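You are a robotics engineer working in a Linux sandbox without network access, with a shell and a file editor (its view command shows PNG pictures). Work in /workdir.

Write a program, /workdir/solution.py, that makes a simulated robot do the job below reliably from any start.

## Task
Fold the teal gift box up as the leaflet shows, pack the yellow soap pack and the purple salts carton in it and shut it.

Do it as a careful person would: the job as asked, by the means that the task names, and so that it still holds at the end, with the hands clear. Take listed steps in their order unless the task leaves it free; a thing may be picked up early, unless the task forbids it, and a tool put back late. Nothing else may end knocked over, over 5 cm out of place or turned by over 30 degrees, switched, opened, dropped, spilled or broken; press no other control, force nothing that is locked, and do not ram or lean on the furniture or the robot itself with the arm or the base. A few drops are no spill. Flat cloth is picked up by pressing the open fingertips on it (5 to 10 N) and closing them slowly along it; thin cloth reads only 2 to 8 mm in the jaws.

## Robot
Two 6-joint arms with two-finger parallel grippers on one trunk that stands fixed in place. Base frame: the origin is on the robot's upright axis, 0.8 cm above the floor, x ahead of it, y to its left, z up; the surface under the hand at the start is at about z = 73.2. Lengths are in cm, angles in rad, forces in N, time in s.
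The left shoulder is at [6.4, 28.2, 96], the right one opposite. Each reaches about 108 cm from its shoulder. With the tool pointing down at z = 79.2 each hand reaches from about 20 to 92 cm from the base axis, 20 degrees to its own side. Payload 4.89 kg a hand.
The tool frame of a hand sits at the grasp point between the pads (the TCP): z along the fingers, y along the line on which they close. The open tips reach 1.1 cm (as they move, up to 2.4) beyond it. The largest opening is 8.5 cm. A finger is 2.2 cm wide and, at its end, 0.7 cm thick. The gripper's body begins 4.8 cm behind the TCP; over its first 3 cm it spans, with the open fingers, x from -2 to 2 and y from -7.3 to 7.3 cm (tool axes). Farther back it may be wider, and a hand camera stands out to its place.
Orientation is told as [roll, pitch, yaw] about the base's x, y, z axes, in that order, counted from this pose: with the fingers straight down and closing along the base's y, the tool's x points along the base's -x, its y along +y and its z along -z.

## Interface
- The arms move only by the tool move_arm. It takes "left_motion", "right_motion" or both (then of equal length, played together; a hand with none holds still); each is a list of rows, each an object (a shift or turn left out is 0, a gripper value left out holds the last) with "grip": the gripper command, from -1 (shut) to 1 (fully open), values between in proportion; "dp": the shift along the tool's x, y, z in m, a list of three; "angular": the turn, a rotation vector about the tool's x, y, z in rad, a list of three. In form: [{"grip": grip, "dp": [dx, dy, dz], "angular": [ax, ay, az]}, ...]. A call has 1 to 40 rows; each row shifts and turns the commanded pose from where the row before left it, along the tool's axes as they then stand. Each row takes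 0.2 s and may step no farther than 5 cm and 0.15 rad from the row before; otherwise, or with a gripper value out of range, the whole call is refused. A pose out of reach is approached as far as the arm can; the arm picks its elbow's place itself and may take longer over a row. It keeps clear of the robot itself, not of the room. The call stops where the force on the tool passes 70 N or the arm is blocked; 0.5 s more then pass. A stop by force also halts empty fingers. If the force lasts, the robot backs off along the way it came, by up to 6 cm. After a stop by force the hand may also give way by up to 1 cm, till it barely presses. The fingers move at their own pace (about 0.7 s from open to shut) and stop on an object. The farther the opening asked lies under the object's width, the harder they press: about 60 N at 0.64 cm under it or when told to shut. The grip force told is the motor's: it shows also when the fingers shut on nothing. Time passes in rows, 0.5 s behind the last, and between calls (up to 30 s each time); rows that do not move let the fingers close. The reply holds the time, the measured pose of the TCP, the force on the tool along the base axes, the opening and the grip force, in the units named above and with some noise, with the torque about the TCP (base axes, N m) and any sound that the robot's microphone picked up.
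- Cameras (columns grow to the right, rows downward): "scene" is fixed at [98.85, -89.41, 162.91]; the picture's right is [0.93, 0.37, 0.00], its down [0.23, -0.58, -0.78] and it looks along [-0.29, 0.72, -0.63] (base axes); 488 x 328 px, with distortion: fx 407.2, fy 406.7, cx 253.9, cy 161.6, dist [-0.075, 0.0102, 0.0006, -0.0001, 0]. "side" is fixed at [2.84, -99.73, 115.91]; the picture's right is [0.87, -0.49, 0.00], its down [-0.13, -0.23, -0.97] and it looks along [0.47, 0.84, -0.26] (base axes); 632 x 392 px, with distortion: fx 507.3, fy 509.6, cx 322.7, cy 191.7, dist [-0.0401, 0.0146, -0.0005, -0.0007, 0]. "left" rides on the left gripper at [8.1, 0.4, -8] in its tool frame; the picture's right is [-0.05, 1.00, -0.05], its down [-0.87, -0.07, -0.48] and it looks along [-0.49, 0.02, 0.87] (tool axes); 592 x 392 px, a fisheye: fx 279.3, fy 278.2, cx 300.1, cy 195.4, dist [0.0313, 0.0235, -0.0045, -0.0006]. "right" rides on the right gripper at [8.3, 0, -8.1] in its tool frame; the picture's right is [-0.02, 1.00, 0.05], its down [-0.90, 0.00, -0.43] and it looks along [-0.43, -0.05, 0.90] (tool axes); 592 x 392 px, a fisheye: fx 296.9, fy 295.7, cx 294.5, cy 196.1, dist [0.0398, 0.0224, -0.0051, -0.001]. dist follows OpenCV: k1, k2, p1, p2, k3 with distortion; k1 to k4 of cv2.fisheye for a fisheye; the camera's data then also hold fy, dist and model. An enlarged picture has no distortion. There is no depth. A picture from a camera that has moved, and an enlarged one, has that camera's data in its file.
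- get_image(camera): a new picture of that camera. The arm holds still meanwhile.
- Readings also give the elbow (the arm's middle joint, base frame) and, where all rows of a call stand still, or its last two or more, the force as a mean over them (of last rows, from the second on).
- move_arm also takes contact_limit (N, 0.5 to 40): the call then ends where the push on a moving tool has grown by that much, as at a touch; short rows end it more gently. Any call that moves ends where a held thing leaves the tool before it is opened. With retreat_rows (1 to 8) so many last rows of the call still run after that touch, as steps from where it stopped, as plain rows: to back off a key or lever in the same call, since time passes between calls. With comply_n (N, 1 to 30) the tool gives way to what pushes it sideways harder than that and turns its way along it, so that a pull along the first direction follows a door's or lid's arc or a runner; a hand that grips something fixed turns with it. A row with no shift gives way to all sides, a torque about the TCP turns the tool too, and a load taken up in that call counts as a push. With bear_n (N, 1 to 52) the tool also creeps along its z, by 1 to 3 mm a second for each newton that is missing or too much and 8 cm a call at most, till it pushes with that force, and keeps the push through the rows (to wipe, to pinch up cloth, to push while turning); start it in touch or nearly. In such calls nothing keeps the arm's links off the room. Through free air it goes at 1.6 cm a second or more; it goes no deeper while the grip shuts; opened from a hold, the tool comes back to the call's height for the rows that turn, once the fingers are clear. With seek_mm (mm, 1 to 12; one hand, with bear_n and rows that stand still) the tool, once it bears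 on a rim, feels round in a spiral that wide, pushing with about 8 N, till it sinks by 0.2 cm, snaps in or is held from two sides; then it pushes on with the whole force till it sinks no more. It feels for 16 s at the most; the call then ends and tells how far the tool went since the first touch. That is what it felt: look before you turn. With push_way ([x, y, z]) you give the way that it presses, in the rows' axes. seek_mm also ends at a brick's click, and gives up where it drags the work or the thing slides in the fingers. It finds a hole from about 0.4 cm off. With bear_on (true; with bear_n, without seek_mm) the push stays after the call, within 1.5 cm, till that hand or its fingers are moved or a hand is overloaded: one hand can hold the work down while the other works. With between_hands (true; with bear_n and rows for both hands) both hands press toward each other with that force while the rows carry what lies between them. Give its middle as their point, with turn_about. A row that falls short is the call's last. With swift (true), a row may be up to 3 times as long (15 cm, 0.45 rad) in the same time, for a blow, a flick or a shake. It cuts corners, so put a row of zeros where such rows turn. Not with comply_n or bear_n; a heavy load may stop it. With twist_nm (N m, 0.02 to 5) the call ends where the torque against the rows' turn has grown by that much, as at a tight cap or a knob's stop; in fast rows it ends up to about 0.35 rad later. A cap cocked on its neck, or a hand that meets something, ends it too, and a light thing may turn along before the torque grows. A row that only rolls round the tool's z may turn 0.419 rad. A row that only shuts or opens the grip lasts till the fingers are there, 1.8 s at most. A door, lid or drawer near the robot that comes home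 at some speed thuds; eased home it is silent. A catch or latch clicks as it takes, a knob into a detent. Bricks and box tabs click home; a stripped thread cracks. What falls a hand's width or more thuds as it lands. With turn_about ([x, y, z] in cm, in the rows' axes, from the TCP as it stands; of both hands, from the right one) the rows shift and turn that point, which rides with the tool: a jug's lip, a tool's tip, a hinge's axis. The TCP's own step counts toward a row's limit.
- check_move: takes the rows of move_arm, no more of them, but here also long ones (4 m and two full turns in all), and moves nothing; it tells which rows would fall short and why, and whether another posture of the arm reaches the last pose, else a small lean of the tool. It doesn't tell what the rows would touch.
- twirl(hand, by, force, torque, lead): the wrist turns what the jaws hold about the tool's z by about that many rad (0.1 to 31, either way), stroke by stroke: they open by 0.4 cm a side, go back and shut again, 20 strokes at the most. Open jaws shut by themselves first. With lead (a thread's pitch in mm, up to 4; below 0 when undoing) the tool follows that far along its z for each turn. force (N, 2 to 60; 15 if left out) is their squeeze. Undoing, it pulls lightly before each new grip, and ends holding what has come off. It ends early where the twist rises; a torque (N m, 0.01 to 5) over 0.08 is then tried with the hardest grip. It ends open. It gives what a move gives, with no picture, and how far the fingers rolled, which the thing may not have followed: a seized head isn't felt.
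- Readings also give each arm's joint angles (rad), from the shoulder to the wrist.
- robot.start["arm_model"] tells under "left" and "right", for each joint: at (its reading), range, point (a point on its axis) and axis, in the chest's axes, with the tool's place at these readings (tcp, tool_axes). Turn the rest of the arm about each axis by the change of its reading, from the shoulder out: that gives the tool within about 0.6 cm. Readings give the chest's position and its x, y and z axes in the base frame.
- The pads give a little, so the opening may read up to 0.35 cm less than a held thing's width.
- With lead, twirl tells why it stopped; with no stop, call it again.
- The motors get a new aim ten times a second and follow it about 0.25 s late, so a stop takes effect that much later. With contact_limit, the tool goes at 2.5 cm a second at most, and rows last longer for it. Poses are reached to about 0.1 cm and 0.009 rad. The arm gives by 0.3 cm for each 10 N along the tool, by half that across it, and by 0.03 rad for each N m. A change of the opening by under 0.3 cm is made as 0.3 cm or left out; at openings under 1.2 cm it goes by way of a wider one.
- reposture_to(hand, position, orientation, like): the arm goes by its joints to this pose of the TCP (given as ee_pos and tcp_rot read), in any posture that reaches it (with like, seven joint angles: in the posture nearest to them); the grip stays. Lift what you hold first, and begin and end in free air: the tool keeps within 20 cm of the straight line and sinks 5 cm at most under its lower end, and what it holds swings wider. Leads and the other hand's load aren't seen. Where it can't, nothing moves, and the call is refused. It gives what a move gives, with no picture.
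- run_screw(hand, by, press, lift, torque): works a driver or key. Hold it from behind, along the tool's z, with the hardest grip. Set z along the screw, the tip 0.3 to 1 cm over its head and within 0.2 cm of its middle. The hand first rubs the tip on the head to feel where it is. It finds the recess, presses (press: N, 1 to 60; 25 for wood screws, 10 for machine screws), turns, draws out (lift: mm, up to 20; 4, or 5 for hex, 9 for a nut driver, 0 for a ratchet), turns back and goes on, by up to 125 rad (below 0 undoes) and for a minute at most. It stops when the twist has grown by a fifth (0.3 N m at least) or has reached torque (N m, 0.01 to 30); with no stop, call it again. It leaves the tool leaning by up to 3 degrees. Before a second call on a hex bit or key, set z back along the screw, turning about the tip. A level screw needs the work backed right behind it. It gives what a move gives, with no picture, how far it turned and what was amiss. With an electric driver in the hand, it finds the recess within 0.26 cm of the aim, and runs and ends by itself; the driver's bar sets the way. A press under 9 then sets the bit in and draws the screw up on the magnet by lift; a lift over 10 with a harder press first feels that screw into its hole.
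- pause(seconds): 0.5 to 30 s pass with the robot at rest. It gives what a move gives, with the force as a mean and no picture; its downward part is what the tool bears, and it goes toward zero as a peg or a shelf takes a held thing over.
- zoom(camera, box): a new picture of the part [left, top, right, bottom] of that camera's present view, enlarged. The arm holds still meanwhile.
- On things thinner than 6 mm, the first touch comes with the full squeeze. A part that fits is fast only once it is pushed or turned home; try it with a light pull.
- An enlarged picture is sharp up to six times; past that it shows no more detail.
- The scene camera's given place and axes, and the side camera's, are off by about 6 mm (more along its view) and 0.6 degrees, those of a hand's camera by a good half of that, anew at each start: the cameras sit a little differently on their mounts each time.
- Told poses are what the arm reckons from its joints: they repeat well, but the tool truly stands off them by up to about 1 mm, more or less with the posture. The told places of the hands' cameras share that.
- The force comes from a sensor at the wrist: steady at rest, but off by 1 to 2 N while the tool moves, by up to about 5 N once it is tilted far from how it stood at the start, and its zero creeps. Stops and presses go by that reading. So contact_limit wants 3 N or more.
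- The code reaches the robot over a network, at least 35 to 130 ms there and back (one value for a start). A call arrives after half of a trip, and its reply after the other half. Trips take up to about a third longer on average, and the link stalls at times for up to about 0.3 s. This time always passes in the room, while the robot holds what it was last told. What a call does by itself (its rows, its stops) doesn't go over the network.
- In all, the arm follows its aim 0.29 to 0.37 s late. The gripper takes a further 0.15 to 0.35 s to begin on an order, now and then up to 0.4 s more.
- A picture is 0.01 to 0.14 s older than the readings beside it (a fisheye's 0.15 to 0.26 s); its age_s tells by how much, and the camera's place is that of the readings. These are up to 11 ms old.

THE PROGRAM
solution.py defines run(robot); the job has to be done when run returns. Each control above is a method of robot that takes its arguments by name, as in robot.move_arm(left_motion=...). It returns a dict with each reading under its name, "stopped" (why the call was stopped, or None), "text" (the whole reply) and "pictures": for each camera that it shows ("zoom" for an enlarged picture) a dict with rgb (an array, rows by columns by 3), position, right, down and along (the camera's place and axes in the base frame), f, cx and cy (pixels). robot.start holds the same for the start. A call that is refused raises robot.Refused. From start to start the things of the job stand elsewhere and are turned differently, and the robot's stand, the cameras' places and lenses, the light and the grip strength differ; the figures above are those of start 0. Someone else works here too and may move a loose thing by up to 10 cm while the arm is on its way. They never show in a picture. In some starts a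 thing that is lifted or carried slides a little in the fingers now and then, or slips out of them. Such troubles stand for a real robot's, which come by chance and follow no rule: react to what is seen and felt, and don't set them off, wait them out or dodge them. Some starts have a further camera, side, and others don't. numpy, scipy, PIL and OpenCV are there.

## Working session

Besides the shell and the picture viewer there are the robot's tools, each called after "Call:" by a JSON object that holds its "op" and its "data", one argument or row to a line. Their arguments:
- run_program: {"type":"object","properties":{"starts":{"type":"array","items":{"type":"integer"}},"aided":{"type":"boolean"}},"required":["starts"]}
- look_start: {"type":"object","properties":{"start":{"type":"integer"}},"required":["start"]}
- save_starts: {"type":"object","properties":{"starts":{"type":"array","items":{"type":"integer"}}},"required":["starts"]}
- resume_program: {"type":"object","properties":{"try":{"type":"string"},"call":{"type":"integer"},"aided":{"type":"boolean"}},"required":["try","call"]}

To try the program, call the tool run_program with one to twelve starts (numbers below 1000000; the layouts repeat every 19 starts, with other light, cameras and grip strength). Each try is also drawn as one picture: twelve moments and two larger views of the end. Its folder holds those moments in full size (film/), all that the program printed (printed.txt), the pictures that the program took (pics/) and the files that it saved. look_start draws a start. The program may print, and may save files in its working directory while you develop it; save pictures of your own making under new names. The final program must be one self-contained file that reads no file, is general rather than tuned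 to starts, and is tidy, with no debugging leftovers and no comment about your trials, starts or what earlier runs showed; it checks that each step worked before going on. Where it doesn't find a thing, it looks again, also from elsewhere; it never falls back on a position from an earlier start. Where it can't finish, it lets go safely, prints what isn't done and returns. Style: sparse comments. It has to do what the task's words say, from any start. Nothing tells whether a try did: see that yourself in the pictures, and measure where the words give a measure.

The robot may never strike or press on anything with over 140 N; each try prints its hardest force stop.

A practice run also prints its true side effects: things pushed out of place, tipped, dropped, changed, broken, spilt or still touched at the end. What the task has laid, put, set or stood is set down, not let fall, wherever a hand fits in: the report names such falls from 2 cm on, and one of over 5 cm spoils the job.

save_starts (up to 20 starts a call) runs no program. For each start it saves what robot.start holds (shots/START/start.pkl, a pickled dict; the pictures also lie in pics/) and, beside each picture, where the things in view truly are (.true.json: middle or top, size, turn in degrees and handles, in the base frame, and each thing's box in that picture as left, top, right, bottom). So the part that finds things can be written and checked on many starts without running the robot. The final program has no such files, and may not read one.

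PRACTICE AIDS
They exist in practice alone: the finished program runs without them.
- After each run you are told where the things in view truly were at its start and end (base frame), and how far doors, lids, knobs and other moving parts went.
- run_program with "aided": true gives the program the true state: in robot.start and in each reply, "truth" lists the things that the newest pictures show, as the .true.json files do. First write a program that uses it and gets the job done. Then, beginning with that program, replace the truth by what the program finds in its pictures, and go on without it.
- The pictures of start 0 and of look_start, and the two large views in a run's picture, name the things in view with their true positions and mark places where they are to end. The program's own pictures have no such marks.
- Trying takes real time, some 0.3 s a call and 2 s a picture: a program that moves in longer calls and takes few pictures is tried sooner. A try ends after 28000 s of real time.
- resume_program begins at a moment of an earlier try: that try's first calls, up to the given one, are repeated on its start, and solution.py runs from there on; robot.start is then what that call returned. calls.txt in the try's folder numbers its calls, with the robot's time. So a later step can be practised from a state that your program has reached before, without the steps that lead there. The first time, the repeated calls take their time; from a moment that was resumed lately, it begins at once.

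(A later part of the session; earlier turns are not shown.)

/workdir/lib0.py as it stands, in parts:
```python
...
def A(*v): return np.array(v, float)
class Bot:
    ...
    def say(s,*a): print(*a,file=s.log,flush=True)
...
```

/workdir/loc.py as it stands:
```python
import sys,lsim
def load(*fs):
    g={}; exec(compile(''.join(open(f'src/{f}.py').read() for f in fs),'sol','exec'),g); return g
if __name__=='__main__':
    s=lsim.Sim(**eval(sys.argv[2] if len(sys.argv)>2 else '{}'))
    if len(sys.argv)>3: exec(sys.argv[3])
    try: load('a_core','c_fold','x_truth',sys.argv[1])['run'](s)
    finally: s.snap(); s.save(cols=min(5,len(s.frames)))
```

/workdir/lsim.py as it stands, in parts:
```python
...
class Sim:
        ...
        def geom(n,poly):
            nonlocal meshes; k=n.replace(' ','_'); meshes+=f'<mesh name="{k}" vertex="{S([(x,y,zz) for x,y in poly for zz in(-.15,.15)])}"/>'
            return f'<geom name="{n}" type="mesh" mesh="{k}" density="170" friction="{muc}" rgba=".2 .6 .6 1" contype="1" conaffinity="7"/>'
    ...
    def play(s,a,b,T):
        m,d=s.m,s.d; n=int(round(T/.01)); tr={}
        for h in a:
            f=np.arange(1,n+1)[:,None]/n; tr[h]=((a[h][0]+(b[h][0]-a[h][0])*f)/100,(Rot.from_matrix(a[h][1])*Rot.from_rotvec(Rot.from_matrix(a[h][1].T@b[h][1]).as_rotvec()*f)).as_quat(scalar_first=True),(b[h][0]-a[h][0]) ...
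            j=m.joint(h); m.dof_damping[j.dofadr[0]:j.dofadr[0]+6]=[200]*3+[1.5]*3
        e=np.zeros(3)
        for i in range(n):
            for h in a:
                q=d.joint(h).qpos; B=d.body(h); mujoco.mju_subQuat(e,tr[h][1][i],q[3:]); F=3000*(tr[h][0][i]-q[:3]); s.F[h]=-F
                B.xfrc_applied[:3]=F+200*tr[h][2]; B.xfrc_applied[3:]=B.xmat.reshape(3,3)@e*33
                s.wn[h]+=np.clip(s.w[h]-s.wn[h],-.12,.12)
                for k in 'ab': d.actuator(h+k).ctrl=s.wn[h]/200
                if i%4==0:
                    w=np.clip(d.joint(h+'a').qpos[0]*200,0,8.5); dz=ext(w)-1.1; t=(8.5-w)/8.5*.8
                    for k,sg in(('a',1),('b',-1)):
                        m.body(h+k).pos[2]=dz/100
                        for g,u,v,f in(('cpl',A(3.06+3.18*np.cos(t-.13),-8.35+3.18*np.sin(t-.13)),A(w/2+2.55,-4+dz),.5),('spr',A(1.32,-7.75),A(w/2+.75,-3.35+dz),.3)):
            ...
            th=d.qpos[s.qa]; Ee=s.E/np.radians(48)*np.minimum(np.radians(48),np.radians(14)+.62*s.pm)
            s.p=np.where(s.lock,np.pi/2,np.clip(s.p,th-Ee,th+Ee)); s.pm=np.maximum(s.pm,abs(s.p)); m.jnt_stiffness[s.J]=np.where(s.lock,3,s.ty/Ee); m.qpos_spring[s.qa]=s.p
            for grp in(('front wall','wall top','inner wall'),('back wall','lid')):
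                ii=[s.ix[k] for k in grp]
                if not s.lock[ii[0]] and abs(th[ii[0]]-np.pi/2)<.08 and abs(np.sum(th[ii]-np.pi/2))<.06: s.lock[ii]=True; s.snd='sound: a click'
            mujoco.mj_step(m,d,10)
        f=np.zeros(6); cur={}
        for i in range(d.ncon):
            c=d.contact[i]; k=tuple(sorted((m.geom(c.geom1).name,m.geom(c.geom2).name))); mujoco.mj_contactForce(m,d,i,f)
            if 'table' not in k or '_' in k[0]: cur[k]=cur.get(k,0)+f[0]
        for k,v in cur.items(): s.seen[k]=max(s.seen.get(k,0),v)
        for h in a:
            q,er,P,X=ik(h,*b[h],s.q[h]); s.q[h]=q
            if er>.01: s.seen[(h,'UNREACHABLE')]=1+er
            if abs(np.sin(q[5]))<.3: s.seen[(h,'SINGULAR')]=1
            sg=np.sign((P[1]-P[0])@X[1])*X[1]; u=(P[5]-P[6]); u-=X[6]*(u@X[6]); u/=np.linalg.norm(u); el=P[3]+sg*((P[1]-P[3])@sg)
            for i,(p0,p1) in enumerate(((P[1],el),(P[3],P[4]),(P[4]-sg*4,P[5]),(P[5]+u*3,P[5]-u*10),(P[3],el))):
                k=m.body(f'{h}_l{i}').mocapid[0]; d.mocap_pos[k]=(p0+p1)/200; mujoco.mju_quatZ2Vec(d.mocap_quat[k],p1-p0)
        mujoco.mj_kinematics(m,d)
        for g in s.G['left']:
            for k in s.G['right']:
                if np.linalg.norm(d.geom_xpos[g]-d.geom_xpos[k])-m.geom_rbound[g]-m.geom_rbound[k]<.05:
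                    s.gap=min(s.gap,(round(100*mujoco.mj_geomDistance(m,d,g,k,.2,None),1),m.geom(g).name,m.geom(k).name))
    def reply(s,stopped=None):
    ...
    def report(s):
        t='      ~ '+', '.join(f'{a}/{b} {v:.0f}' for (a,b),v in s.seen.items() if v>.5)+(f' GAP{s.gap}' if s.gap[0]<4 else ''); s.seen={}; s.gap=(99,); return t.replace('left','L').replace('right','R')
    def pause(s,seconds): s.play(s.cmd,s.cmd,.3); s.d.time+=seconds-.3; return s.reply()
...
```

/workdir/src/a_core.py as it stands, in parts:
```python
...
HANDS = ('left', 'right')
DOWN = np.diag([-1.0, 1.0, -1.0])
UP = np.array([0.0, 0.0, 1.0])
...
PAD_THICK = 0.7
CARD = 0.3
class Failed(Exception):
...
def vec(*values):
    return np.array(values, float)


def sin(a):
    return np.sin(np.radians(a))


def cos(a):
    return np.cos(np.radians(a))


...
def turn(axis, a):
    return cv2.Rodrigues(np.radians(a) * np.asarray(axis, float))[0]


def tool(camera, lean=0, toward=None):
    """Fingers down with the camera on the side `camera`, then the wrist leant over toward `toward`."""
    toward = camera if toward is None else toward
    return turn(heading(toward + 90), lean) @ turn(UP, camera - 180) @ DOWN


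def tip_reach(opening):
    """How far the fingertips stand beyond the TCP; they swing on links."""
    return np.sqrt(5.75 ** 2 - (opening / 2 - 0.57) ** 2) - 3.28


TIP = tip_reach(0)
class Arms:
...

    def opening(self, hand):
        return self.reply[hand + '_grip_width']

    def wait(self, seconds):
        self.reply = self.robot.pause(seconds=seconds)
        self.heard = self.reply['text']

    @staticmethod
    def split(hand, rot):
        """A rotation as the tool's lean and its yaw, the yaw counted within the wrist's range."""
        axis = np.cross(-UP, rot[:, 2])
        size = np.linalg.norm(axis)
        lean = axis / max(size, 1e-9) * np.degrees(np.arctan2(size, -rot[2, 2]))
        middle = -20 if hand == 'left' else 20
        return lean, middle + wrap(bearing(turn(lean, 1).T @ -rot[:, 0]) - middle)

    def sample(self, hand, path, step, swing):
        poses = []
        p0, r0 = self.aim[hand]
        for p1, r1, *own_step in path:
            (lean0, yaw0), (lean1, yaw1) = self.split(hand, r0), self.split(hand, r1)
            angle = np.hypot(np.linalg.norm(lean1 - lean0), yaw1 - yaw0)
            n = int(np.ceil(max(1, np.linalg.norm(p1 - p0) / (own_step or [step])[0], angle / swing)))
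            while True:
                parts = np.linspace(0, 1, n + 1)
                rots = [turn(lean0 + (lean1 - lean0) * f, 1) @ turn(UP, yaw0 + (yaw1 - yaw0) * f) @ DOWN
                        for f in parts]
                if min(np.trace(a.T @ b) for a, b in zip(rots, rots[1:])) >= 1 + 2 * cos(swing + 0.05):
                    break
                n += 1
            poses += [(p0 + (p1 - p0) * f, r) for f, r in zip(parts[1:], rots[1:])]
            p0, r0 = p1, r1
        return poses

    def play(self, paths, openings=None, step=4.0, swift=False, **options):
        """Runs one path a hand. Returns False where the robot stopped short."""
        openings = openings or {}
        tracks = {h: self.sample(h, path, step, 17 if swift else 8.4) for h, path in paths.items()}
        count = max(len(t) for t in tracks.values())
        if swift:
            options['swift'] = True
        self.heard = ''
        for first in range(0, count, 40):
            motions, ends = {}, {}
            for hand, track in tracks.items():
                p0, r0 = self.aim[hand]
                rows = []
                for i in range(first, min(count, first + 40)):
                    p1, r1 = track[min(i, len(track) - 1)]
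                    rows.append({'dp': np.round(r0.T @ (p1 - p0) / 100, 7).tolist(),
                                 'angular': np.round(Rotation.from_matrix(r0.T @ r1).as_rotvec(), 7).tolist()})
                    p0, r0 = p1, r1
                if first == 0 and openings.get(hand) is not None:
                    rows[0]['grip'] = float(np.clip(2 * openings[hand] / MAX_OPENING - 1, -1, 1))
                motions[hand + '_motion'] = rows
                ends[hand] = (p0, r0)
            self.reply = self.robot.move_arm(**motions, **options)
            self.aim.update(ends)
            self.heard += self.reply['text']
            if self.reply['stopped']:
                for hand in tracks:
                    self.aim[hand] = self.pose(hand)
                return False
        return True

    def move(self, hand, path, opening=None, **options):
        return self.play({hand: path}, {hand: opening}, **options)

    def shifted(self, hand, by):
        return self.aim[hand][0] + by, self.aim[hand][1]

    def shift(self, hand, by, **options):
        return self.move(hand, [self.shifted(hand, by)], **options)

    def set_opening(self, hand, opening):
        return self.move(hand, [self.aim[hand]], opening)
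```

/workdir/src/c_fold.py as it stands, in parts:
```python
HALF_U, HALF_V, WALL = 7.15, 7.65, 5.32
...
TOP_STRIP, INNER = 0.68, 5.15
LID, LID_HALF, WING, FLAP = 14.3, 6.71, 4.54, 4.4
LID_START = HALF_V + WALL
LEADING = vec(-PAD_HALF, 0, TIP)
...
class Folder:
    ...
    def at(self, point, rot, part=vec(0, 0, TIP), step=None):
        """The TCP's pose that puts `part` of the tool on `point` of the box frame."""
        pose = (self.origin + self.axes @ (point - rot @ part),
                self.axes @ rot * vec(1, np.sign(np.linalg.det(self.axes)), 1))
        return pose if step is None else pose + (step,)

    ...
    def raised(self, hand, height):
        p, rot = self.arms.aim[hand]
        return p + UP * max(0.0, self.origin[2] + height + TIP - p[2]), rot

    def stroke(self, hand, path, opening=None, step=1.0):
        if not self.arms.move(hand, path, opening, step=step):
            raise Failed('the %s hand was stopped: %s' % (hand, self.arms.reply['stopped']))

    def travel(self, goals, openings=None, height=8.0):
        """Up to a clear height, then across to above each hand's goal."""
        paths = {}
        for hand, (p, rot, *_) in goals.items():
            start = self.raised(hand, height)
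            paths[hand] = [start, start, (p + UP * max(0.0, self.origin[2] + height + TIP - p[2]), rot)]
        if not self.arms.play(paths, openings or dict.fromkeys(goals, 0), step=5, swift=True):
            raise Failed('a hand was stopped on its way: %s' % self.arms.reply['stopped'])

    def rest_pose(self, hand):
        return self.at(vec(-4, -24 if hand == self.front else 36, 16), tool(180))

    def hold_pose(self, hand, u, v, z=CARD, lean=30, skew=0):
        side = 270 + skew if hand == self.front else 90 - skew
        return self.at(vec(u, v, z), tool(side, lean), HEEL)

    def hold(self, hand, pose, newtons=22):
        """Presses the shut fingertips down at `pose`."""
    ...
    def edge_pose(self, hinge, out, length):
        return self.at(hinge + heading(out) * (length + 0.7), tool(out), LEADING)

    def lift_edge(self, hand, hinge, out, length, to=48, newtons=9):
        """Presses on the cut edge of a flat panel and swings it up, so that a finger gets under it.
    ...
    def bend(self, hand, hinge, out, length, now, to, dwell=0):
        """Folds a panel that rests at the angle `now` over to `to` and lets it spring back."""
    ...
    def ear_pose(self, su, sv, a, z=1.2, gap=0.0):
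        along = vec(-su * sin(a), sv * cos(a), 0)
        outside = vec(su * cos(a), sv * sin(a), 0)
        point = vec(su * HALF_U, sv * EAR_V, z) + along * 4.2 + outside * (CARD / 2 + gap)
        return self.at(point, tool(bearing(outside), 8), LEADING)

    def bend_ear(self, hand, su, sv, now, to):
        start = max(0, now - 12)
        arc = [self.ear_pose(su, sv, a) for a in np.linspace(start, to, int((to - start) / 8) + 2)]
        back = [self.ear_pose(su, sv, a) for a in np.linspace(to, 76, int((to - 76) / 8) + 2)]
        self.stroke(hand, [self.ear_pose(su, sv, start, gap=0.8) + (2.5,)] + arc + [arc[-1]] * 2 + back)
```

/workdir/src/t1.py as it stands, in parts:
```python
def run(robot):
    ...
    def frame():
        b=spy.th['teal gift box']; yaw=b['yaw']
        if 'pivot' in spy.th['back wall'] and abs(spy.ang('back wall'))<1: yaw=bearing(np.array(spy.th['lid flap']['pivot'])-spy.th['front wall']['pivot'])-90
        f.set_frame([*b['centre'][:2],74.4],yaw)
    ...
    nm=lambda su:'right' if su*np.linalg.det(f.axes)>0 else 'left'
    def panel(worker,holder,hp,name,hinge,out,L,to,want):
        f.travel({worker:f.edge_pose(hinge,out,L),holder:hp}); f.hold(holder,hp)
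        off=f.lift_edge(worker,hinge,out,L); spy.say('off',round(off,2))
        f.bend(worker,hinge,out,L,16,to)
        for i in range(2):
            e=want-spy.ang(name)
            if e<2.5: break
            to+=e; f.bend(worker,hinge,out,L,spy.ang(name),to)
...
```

```bash
cd /workdir; python3 - <<'E'
s=open('lsim.py').read()
s=s.replace("""                    s.gap=min(s.gap,(round(100*mujoco.mj_geomDistance(m,d,g,k,.2,None),1),m.geom(g).name,m.geom(k).name))""","""                    x=mujoco.mj_geomDistance(m,d,g,k,.2,None)
                    if x!=0: s.gap=min(s.gap,(round(100*x,1),m.geom(g).name,m.geom(k).name))""")
s=s.replace("if v>.5)+","if v>.5 and not(a in('base','lid') and 'pad' in b and v>6 and s.hide))+").replace("    film=0\n","    film=0; hide=True\n")
s=s.replace("k=tuple(sorted((m.geom(c.geom1).name,m.geom(c.geom2).name)))","k=tuple(sorted((m.geom(c.geom1).name,m.geom(c.geom2).name),key=lambda n:('_' in n,n))); k=(k[0],k[1].replace('pada','pad').replace('padb','pad'))").replace("or '_' in k[0]:","or '_' in k[1]:")
s=s.replace("F=3000*(tr","F=A(2800,2800,2000)*(tr")
open('lsim.py','w').write(s)
s=open('src/c_fold.py').read()
s=s.replace("""        \"\"\"Up to a clear height, then across to above each hand's goal.\"\"\"
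        paths = {}
        for hand, (p, rot, *_) in goals.items():
            start = self.raised(hand, height)
            paths[hand] = [start, start, (p + UP * max(0.0, self.origin[2] + height + TIP - p[2]), rot)]
""","""        \"\"\"Up to a clear height, then across to above each hand's goal, passing the other hand on its own side.\"\"\"
        paths = {}
        for hand, (p, rot, *_) in goals.items():
            start = self.raised(hand, height)
            end = (p + UP * max(0.0, self.origin[2] + height + TIP - p[2]), rot)
            paths[hand] = [start, start, end]
            other = self.arms.aim[HANDS[hand == 'left']][0]
            if len(goals) == 1 and (start[0][0] - other[0]) * (end[0][0] - other[0]) < 0:
                side = 1 if hand == 'left' else -1
                middle = (start[0] + end[0]) / 2
                middle[1] = side * max(side * middle[1], side * other[1] + 13)
                paths[hand].insert(2, (middle, self.arms.halfway(hand, start[1], rot)))
""")
s=s.rstrip()+'''

    def chain_pose(self, wall, roll, reach, lean, opening=0.0, slack=0.0):
        """The inner finger's tip on the outside of the inner wall, `reach` from its crease."""
        def way(a):
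            return vec(0, -cos(a), sin(a))
        strip = min(roll * 0.75, 90)
        point = (vec(0, slack - HALF_V, CARD / 2) + way(wall) * WALL + way(wall + strip) * TOP_STRIP
                 + way(wall + roll) * reach + way(wall + roll - 90) * CARD / 2)
        return point

    def raise_front(self, hand):
        """From under its lip, stands the front wall up and creases the inner wall over."""
        path = []
        for wall, roll, lean, lap in ((-2, 18, 0, 1.2), (8, 22, 8, 1.3), (20, 26, 20, 1.3), (32, 28, 28, 1.3)):
            path.append(self.at(self.chain_pose(wall, roll, INNER, 0), tool(270, lean), LEADING - vec(0, 0, lap)))
        first = path[0]
        clear = first[0] - self.axes[:, 1] * 0.9
        path = [(vec(*clear[:2], self.arms.aim[hand][0][2]), first[1], 2), (clear, first[1], 1.5)] + path
        for wall, roll in ((45, 28), (60, 28), (75, 28), (90, 30), (92, 50), (92, 70), (92, 90), (91, 105)):
            path.append(self.at(self.chain_pose(wall, roll, INNER - 1.3, 0), tool(270, 25), LEADING))
        path += [self.at(vec(0, -8, 11.5), tool(270, 25), LEADING, 2), self.at(vec(0, -14, 11.5), tool(270, 20), LEADING, 2)]
        self.stroke(hand, path)

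    def roll_in(self, hand):
        """Folds the inner wall down between the fingers and pinches it home."""
        opening = 3.6
        finger = vec(0, opening / 2 + PAD_THICK / 2, tip_reach(opening))
        path = [self.at(self.chain_pose(wall, roll, 3.2, 0), tool(180, lean, 270), finger)
                for wall, roll, lean in ((35, 45, 20), (60, 60, 20), (80, 65, 20), (92, 75, 20), (92, 95, 20),
                                         (91, 110, 16), (90, 125, 10))]
        self.travel({hand: path[0]}, {hand: opening})
        self.stroke(hand, path)
        for opening, depth in ((2.6, 2.6), (1.7, 3.0), (0.7, 3.0)):
            outer = vec(0, -max(opening, 1) / 2, tip_reach(opening))
            self.stroke(hand, [self.at(vec(0, -HALF_V - CARD / 2, WALL + CARD - depth), tool(180), outer)], opening, step=0.2)


'''
open('src/c_fold.py','w').write(s)
s=open('src/a_core.py').read()
s=s.replace('''    def sample(self''','''    def blend(self, hand, r0, r1, parts):
        (lean0, yaw0), (lean1, yaw1) = self.split(hand, r0), self.split(hand, r1)
        return [turn(lean0 + (lean1 - lean0) * f, 1) @ turn(UP, yaw0 + (yaw1 - yaw0) * f) @ DOWN for f in parts]

    def halfway(self, hand, r0, r1):
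        return self.blend(hand, r0, r1, [0.5])[0]

    def sample(self''')
a=s.index("            (lean0, yaw0), (lean1, yaw1) = self.split(hand, r0), self.split(hand, r1)\n            angle"); z=s.index("                if min(np.trace")
s=s[:a]+'''            angle = np.degrees(Rotation.from_matrix(r0.T @ r1).magnitude())
            n = int(np.ceil(max(1, np.linalg.norm(p1 - p0) / (own_step or [step])[0], angle / swing)))
            while True:
                parts = np.linspace(0, 1, n + 1)
                rots = self.blend(hand, r0, r1, parts)
'''+s[z:]
open('src/a_core.py','w').write(s)
s=open('src/t1.py').read()
a=s.index("    def panel(")
open('src/th.py','w').write(s[:a]+'''    def panel(worker,name,hinge,out,L,to,want):
        f.travel({worker:f.edge_pose(hinge,out,L)})
        off=f.lift_edge(worker,hinge,out,L); spy.say('off',round(off,2))
        f.bend(worker,hinge,out,L,16,to)
        for i in range(2):
            e=want-spy.ang(name)
            if e<2.5: break
            if e>25: raise Failed(name)
            to+=e; f.bend(worker,hinge,out,L,spy.ang(name),to)
    def sides():
        hp=f.hold_pose(f.front,0,0,lean=38); f.travel({f.back:f.edge_pose(vec(HALF_U,0,0),0,WALL),f.front:hp}); f.hold(f.front,hp)
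        for su in (1,-1):
            frame(); panel(f.back,nm(su)+' side',vec(su*HALF_U,0,0),90-90*su,WALL,138,88)
    def ears(sv):
        worker,holder=(f.back,f.front)[::sv]
        frame(); hp=f.hold_pose(holder,0,-sv*2.5)
        if sv>0: f.travel({worker:f.ear_pose(-1,sv,0,gap=.8)})
        else: f.travel({worker:f.ear_pose(-1,sv,0,gap=.8)})
        f.travel({holder:hp}); f.hold(holder,hp)
        for su in (-1,1):
            if su==1: f.travel({worker:f.ear_pose(su,sv,0,gap=.8)})
            n=nm(su)+(' back ear' if sv>0 else ' front ear'); to=135
            f.bend_ear(worker,su,sv,0,to)
            for i in range(2):
                e=91-spy.ang(n)
                if e<2.5: break
                if e>25: raise Failed(n)
                to+=e; f.bend_ear(worker,su,sv,spy.ang(n),to)
    def front():
        frame(); hinge=vec(0,-HALF_V-WALL,0); h=f.front
        f.travel({h:f.edge_pose(hinge,270,TOP_STRIP+INNER)}); off=f.lift_edge(h,hinge,270,TOP_STRIP+INNER); spy.say('off',round(off,2))
        f.raise_front(h); f.roll_in(h)
''')
open('src/t1.py','w').write('''    sides(); ears(1); ears(-1); robot.film=0; front()
''')
s=open('loc.py').read().replace("'x_truth',","'x_truth','th',")
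open('loc.py','w').write(s)
open('src/t2.py','w').write('''    hp=f.hold_pose(f.back,0,2.5); f.travel({f.back:hp}); f.hold(f.back,hp); robot.film=6; robot.view=((-45,0,14),(0,-7,6),520); front()
''')
E
cat >> lsim.py <<'E'
E
sed -i "s/^if __name__=='__main__':\n    s=lsim/XX/" loc.py
python3 - <<'E'
s=open('/workdir/loc.py').read()
s=s.replace("if __name__","""TR={n:90 for n in('left side','right side','left back ear','right back ear','left front ear','right front ear')}
TRAY=dict(TR,**{'front wall':90,'wall top':90,'inner wall':90}); ALL=dict(TRAY,**{'left lid wing':97,'right lid wing':97,'lid flap':100})
if __name__""")
open('/workdir/loc.py','w').write(s)
E
python3 loc.py t2 "dict(angles=TR)"
```

```text
1 travel t=3 Ls=90 Rs=90 Lfe=90 Rfe=90 Lbe=90 Rbe=90 box=58.0,-6.0,0 soap=60.0,42.0,75.4,20 salts=60.0,-42.0,75.3,60  ~ 
2 hold t=5 lF=0,0,22  ~ 
3 travel t=8  ~ 
4 lift_edge t=10 box=58.0,-5.9,0 rF=0,-9,1  ~ table/R_pad 4, inner wall/R_pad 10
5 lift_edge t=14 T=34 I=14 box=58.0,-5.8,0 rF=0,-9,4  ~ table/R_pad 1, inner wall/R_pad 13
off 0.04
6 raise_front t=22 F=47 T=47 I=15  ~ inner wall/R_pad 11, front wall/L front ear 4, front wall/R front ear 4, L front ear/wall top 11, R front ear/wall top 11
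7 raise_front t=23  ~ 
8 travel t=26 w=3.6  ~ 
9 roll_in t=30 Ls=91 Rs=91 Lfe=89 Rfe=89 F=67 T=96 I=8 rF=-0,-11,45 w=3.61  ~ inner wall/R_pad 22, wall top/R_pad 44, inner wall/L front ear 6, inner wall/R front ear 6
10 roll_in t=31 Lfe=97 Rfe=97 F=72 T=84 I=25 rF=-0,-9,50 w=2.63  ~ inner wall/L front ear 21, inner wall/R front ear 21, wall top/R_pad 21, inner wall/R_pad 50 GAP(3.0, 'L_blk', 'R_cpla')
11 roll_in t=32 Lfe=89 Rfe=89 T=85 I=24 rF=-0,2,58 w=1.73  ~ inner wall/L front ear 25, inner wall/R front ear 25, inner wall/R_pad 61 GAP(3.1, 'L_blk', 'R_cpla')
12 roll_in t=33 F=71 rF=-0,5,58 w=0.75  ~ inner wall/L front ear 24, inner wall/R front ear 24, inner wall/R_pad 60 GAP(3.3, 'L_blk', 'R_cpla')
```

View /workdir/pics/l.png

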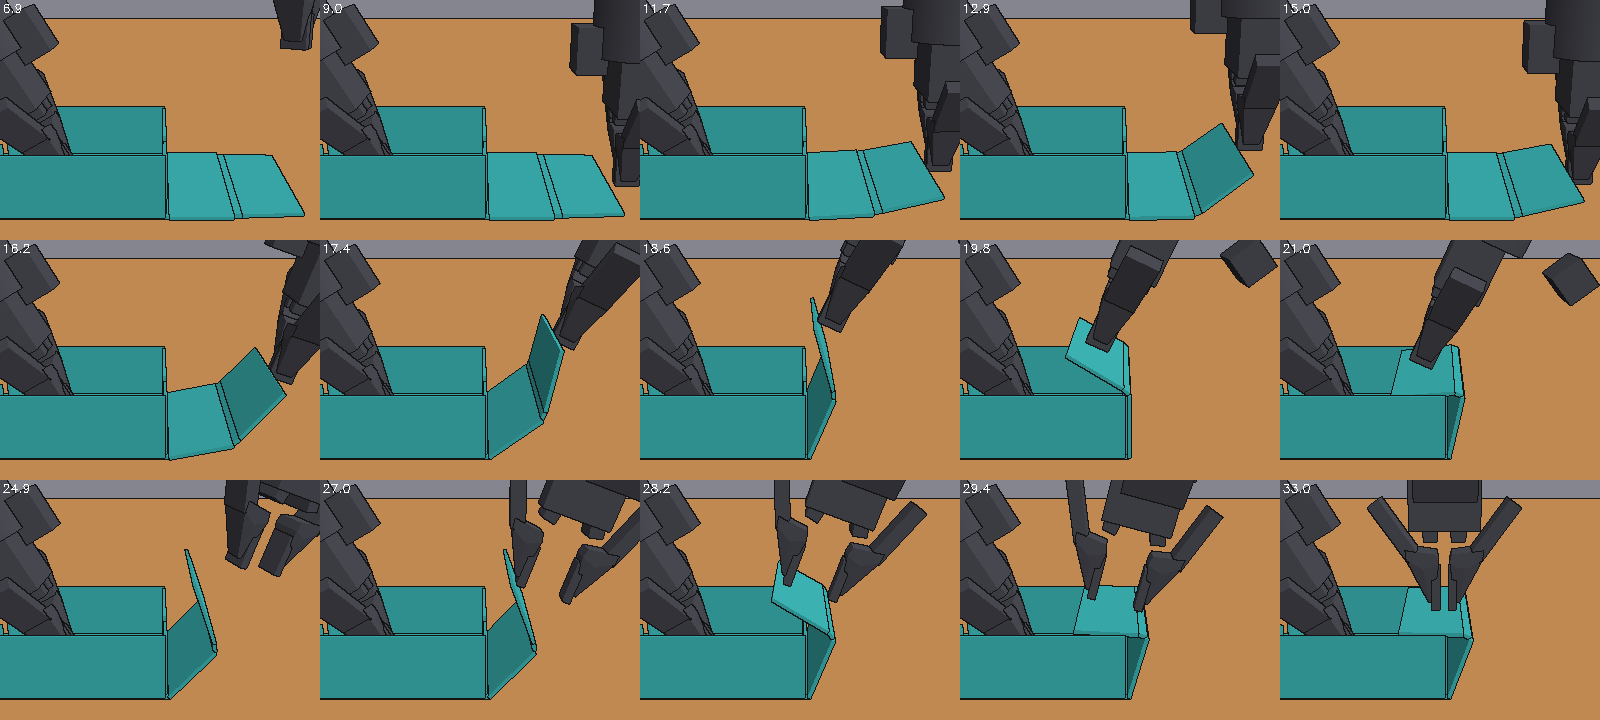

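```bash
cd /workdir; python3 - <<'E'
s=open('src/c_fold.py').read()
a=s.index("    def chain_pose")
s=s[:a]+'''    @staticmethod
    def inner_wall_point(wall, roll, reach):
        """On the outside of the inner wall, `reach` from its crease, with the front wall at `wall`."""
        def way(a):
            return vec(0, -cos(a), sin(a))
        strip = min(roll * 0.75, 90)
        return (vec(0, -HALF_V, CARD / 2) + way(wall) * WALL + way(wall + strip) * TOP_STRIP
                + way(wall + roll) * reach + way(wall + roll - 90) * CARD / 2)

    def raise_front(self, hand):
        """From under its lip, stands the front wall up and creases the inner wall over."""
        path = [self.at(self.inner_wall_point(wall, roll, INNER), tool(270, lean), LEADING - UP * 1.25)
                for wall, roll, lean in ((-2, 18, 0), (8, 22, 8), (20, 26, 20), (32, 28, 28))]
        p, rot = path[0]
        clear = p - self.axes[:, 1] * 0.9
        path = [(vec(*clear[:2], self.arms.aim[hand][0][2]), rot, 2), (clear, rot, 1.5)] + path
        path += [self.at(self.inner_wall_point(wall, roll, INNER - 1.25), tool(270, 25), LEADING)
                 for wall, roll in ((45, 28), (60, 26), (75, 24), (90, 24), (92, 45), (92, 68), (92, 90))]
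        path += [self.at(vec(0, v, z), tool(270, 25), LEADING, 2) for v, z in ((-5, 9), (-8, 10.5), (-13, 10.5))]
        self.stroke(hand, path)

    def jaw_pose(self, v, z, lean, opening):
        """Jaws across the front wall, placed by the tip of the outer pad."""
        outer = vec(0, -max(opening, 1) / 2, tip_reach(opening))
        return self.at(vec(0, v, z), tool(180, lean, 270), outer)

    def roll_in(self, hand):
        """Takes the front wall between the jaws, folds the inner wall down and pinches it home."""
        face = -HALF_V - 0.05
        path = [self.jaw_pose(v, z, 42, 5.2) for v, z in ((-15.5, 5.4), (-12, 4.4), (-9.5, 3.8), (face, 3.7))]
        self.travel({hand: path[0]}, {hand: 5.2})
        self.stroke(hand, path)
        self.stroke(hand, [self.jaw_pose(face, 3.7, 42, 3.8)] * 2
                    + [self.jaw_pose(face, z, lean, 3.8) for z, lean in ((3.5, 28), (3.2, 14), (2.8, 0))], 3.8)
        for opening in (2.4, 0.7):
            self.stroke(hand, [self.jaw_pose(face - 0.1, 2.6, 0, opening)] * 3, opening)

    @staticmethod
    def lid_point(wall, lid, reach, outside=CARD / 2):
        def way(a):
            return vec(0, cos(a), sin(a))
        return vec(0, HALF_V, CARD / 2) + way(wall) * WALL + way(wall + lid) * reach + way(wall + lid - 90) * outside

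    def flap_pose(self, wall, lid, flap):
        """Jaws on the lid's flap."""
        a = wall + lid + flap
        return self.at(self.lid_point(wall, lid, LID, 0) + vec(0, cos(a), sin(a)) * 1.6, tool(180, a - 90, 270))

    def lift_lid(self, hand, flap):
        """Lifts the lid by its flap till the back crease keeps it off the table."""
        grasp = self.flap_pose(0, 0, flap)
        before = (grasp[0] - grasp[1][:, 2] * 5, grasp[1])
        self.travel({hand: before}, {hand: 3.0})
        self.stroke(hand, [before, grasp], step=2)
        self.stroke(hand, [grasp], 0.1)
        self.stroke(hand, [self.flap_pose(wall, lid, flap - give) for wall, lid, give in
                           ((5, 2, 2), (15, 5, 5), (25, 6, 8), (35, 6, 10), (45, 6, 12), (35, 4, 8), (21, 0, 0))], step=1.5)
        self.arms.set_opening(hand, 3.0)
        self.stroke(hand, [self.arms.shifted(hand, -self.arms.aim[hand][1][:, 2] * 4.5)], step=2)

    def shut_lid(self, hand, now):
        def pose(wall, lid, lean, lap=0.0, reach=LID - 2.0):
            return self.at(self.lid_point(wall, lid, reach + lap), tool(90, lean), LEADING - UP * lap)
        start = max(now - 8, 7)
        first = pose(start, 0, 35, 1.5)
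        clear = (first[0] + self.axes[:, 1] * 2.5, first[1])
        self.travel({hand: clear}, height=14)
        path = [clear + (3,), pose(start, 0, 35, 1.5, LID - 1.5)]
        path += [pose(wall, lid, 35, 2.0) for wall, lid in ((22, 4), (32, 7), (45, 10))]
        path += [pose(wall, lid, lean) for wall, lid, lean in
                 ((55, 12, 35), (66, 13, 30), (77, 14, 25), (88, 15, 20), (88, 28, 20), (87, 42, 20), (86, 55, 20), (85, 68, 20))]
        self.stroke(hand, path, step=1.5)
        self.stroke(hand, [pose(84, 78, 20), pose(85, 86, 20)], step=0.6)
        self.stroke(hand, [pose(89, 87, 20)], step=0.4)
        self.stroke(hand, [pose(91, 87, 20)], step=0.3)


'''
open('src/c_fold.py','w').write(s)
open('src/th.py','a').write('''    def wings():
        frame(); mid=LID_START+8.5; hp=f.hold_pose(f.front,0,mid,lean=38)
        f.travel({f.back:f.edge_pose(vec(LID_HALF,mid,0),0,WING)}); f.travel({f.front:hp}); f.hold(f.front,hp)
        for su in (1,-1):
            frame(); panel(f.back,nm(su)+' lid wing',vec(su*LID_HALF,mid,0),90-90*su,WING,146,96)
        frame(); panel(f.back,'lid flap',vec(0,LID_START+LID,0),90,FLAP,150,100)
    def shut():
        frame(); hp=f.hold_pose(f.front,0,-HALF_V+0.15,z=WALL+CARD,lean=35)
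        f.travel({f.front:hp,f.back:f.rest_pose(f.back)}); f.hold(f.front,hp,10)
        f.lift_lid(f.back,spy.ang('lid flap')); f.shut_lid(f.back,spy.ang('back wall'))
''')
open('src/t2.py','w').write('''    hp=f.hold_pose(f.back,0,2.5); f.travel({f.back:hp}); f.hold(f.back,hp); front(); wings(); robot.film=6; robot.view=((-60,0,14),(0,8,8),420); shut()
''')
E
python3 loc.py t2 "dict(angles=TR)"
```

```text
1 travel t=3 Ls=90 Rs=90 Lfe=90 Rfe=90 Lbe=90 Rbe=90 box=58.0,-6.0,0 soap=60.0,42.0,75.4,20 salts=60.0,-42.0,75.3,60  ~ 
2 hold t=5 lF=0,0,22  ~ 
3 travel t=8  ~ 
4 lift_edge t=10 box=58.0,-5.9,0 rF=0,-9,1  ~ table/R_pad 4, inner wall/R_pad 10
5 lift_edge t=14 T=34 I=14 box=58.0,-5.8,0 rF=0,-9,4  ~ table/R_pad 1, inner wall/R_pad 13
off 0.04
6 raise_front t=22 F=47 T=47 I=0  ~ inner wall/R_pad 9, front wall/L front ear 4, front wall/R front ear 4, L front ear/wall top 9, R front ear/wall top 9
7 travel t=25 w=5.2  ~ 
8 roll_in t=28 F=87 T=64 I=5 rF=-0,-3,2 w=5.21  ~ inner wall/R_pad 2, front wall/R_pad 4
9 roll_in t=30 Ls=91 Rs=91 F=89 T=90 I=41 rF=0,0,6 w=3.82  ~ inner wall/R_pad 6, front wall/L front ear 3, front wall/R front ear 3, L front ear/wall top 10, R front ear/wall top 10, front wall/R_pad 2 GAP(1.2, 'L_blk', 'R_cpla')
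10 roll_in t=31 I=62 rF=-0,2,6 w=2.43  ~ L front ear/wall top 7, R front ear/wall top 7, inner wall/R_pad 6, front wall/R_pad 2 GAP(2.1, 'L_blk', 'R_cpla')
11 roll_in t=32 I=90 rF=-0,2,4 w=0.93 !! sound: a click  ~ L front ear/wall top 7, inner wall/L front ear 4, R front ear/wall top 7, inner wall/R front ear 4, front wall/R_pad 21, inner wall/R_pad 32 GAP(3.0, 'L_blk', 'R_cpla')
12 travel t=34 F=90 I=91 box=58.0,-5.9,-0  ~ L front ear/wall top 6, inner wall/L front ear 2, R front ear/wall top 6, inner wall/R front ear 2, front wall/R_pad 24, inner wall/R_pad 25 GAP(2.6, 'L_pada', 'R_cpla')
13 travel t=36 B=1 Lw=1 box=50.6,18.0,90 TILT38 w=0.91  ~ L front ear/wall top 7, inner wall/L front ear 2, R front ear/wall top 7, inner wall/R front ear 2, front wall/R_pad 58, inner wall/R_pad 58 GAP(3.1, 'L_blk', 'R_cplb')
14 hold t=38 T=91 I=90 B=0 Lw=0 box=50.6,15.3,90 rF=-0,5,54 w=0.91  ~ front wall/L front ear 4, L front ear/wall top 15, inner wall/L front ear 4, front wall/R front ear 3, R front ear/wall top 15, inner wall/R front ear 5, front wall/R_pad 59, inner wall/R_pad 61
15 hold t=39 T=90 rF=-1,4,35 w=0.91  ~ L front ear/wall top 10, R front ear/wall top 10, front wall/R_pad 55, inner wall/R_pad 55
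16 travel t=42 box=50.6,15.2,90  ~ L front ear/wall top 9, R front ear/wall top 9, front wall/R_pad 55, inner wall/R_pad 55 GAP(3.2, 'L_cpla', 'R_blk')
17 lift_edge t=45 box=50.7,15.1,90  ~ L front ear/wall top 8, R front ear/wall top 8, front wall/R_pad 56, inner wall/R_pad 55, table/L_pad 4, R lid wing/L_pad 2
18 lift_edge t=48 I=91 B=6 lid=4 Rw=5 box=50.6,14.6,93 TILT1 lF=-2,6,-1  ~ front wall/L front ear 1, L front ear/wall top 9, inner wall/L front ear 10, front wall/R front ear 1, R front ear/wall top 9, inner wall/R front ear 10, front wall/R_pad 61, inner wall/R_pad 61, R lid wing/L_pad 7
off 0.0
19 bend t=55 I=90 B=0 lid=0 Rw=7 box=50.6,15.0,90  ~ front wall/L front ear 16, L front ear/wall top 9, inner wall/L front ear 18, front wall/R front ear 13, R front ear/wall top 9, inner wall/R front ear 21, front wall/R_pad 60, inner wall/R_pad 60, R lid wing/L_pad 13, front wall/R_sprb 4, wall top/R_palm 2Traceback (most recent call last):
  File "/workdir/loc.py", line 9, in <module>
    try: load('a_core','c_fold','x_truth','th',sys.argv[1])['run'](s)
         ~~~~~~~~~~~~~~~~~~~~~~~~~~~~~~~~~~~~~~~~~~~~~~~~~~~~~~~~~^^^
  File "sol", line 462, in run
  File "sol", line 456, in wings
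  File "sol", line 427, in panel
Failed: right lid wing
```

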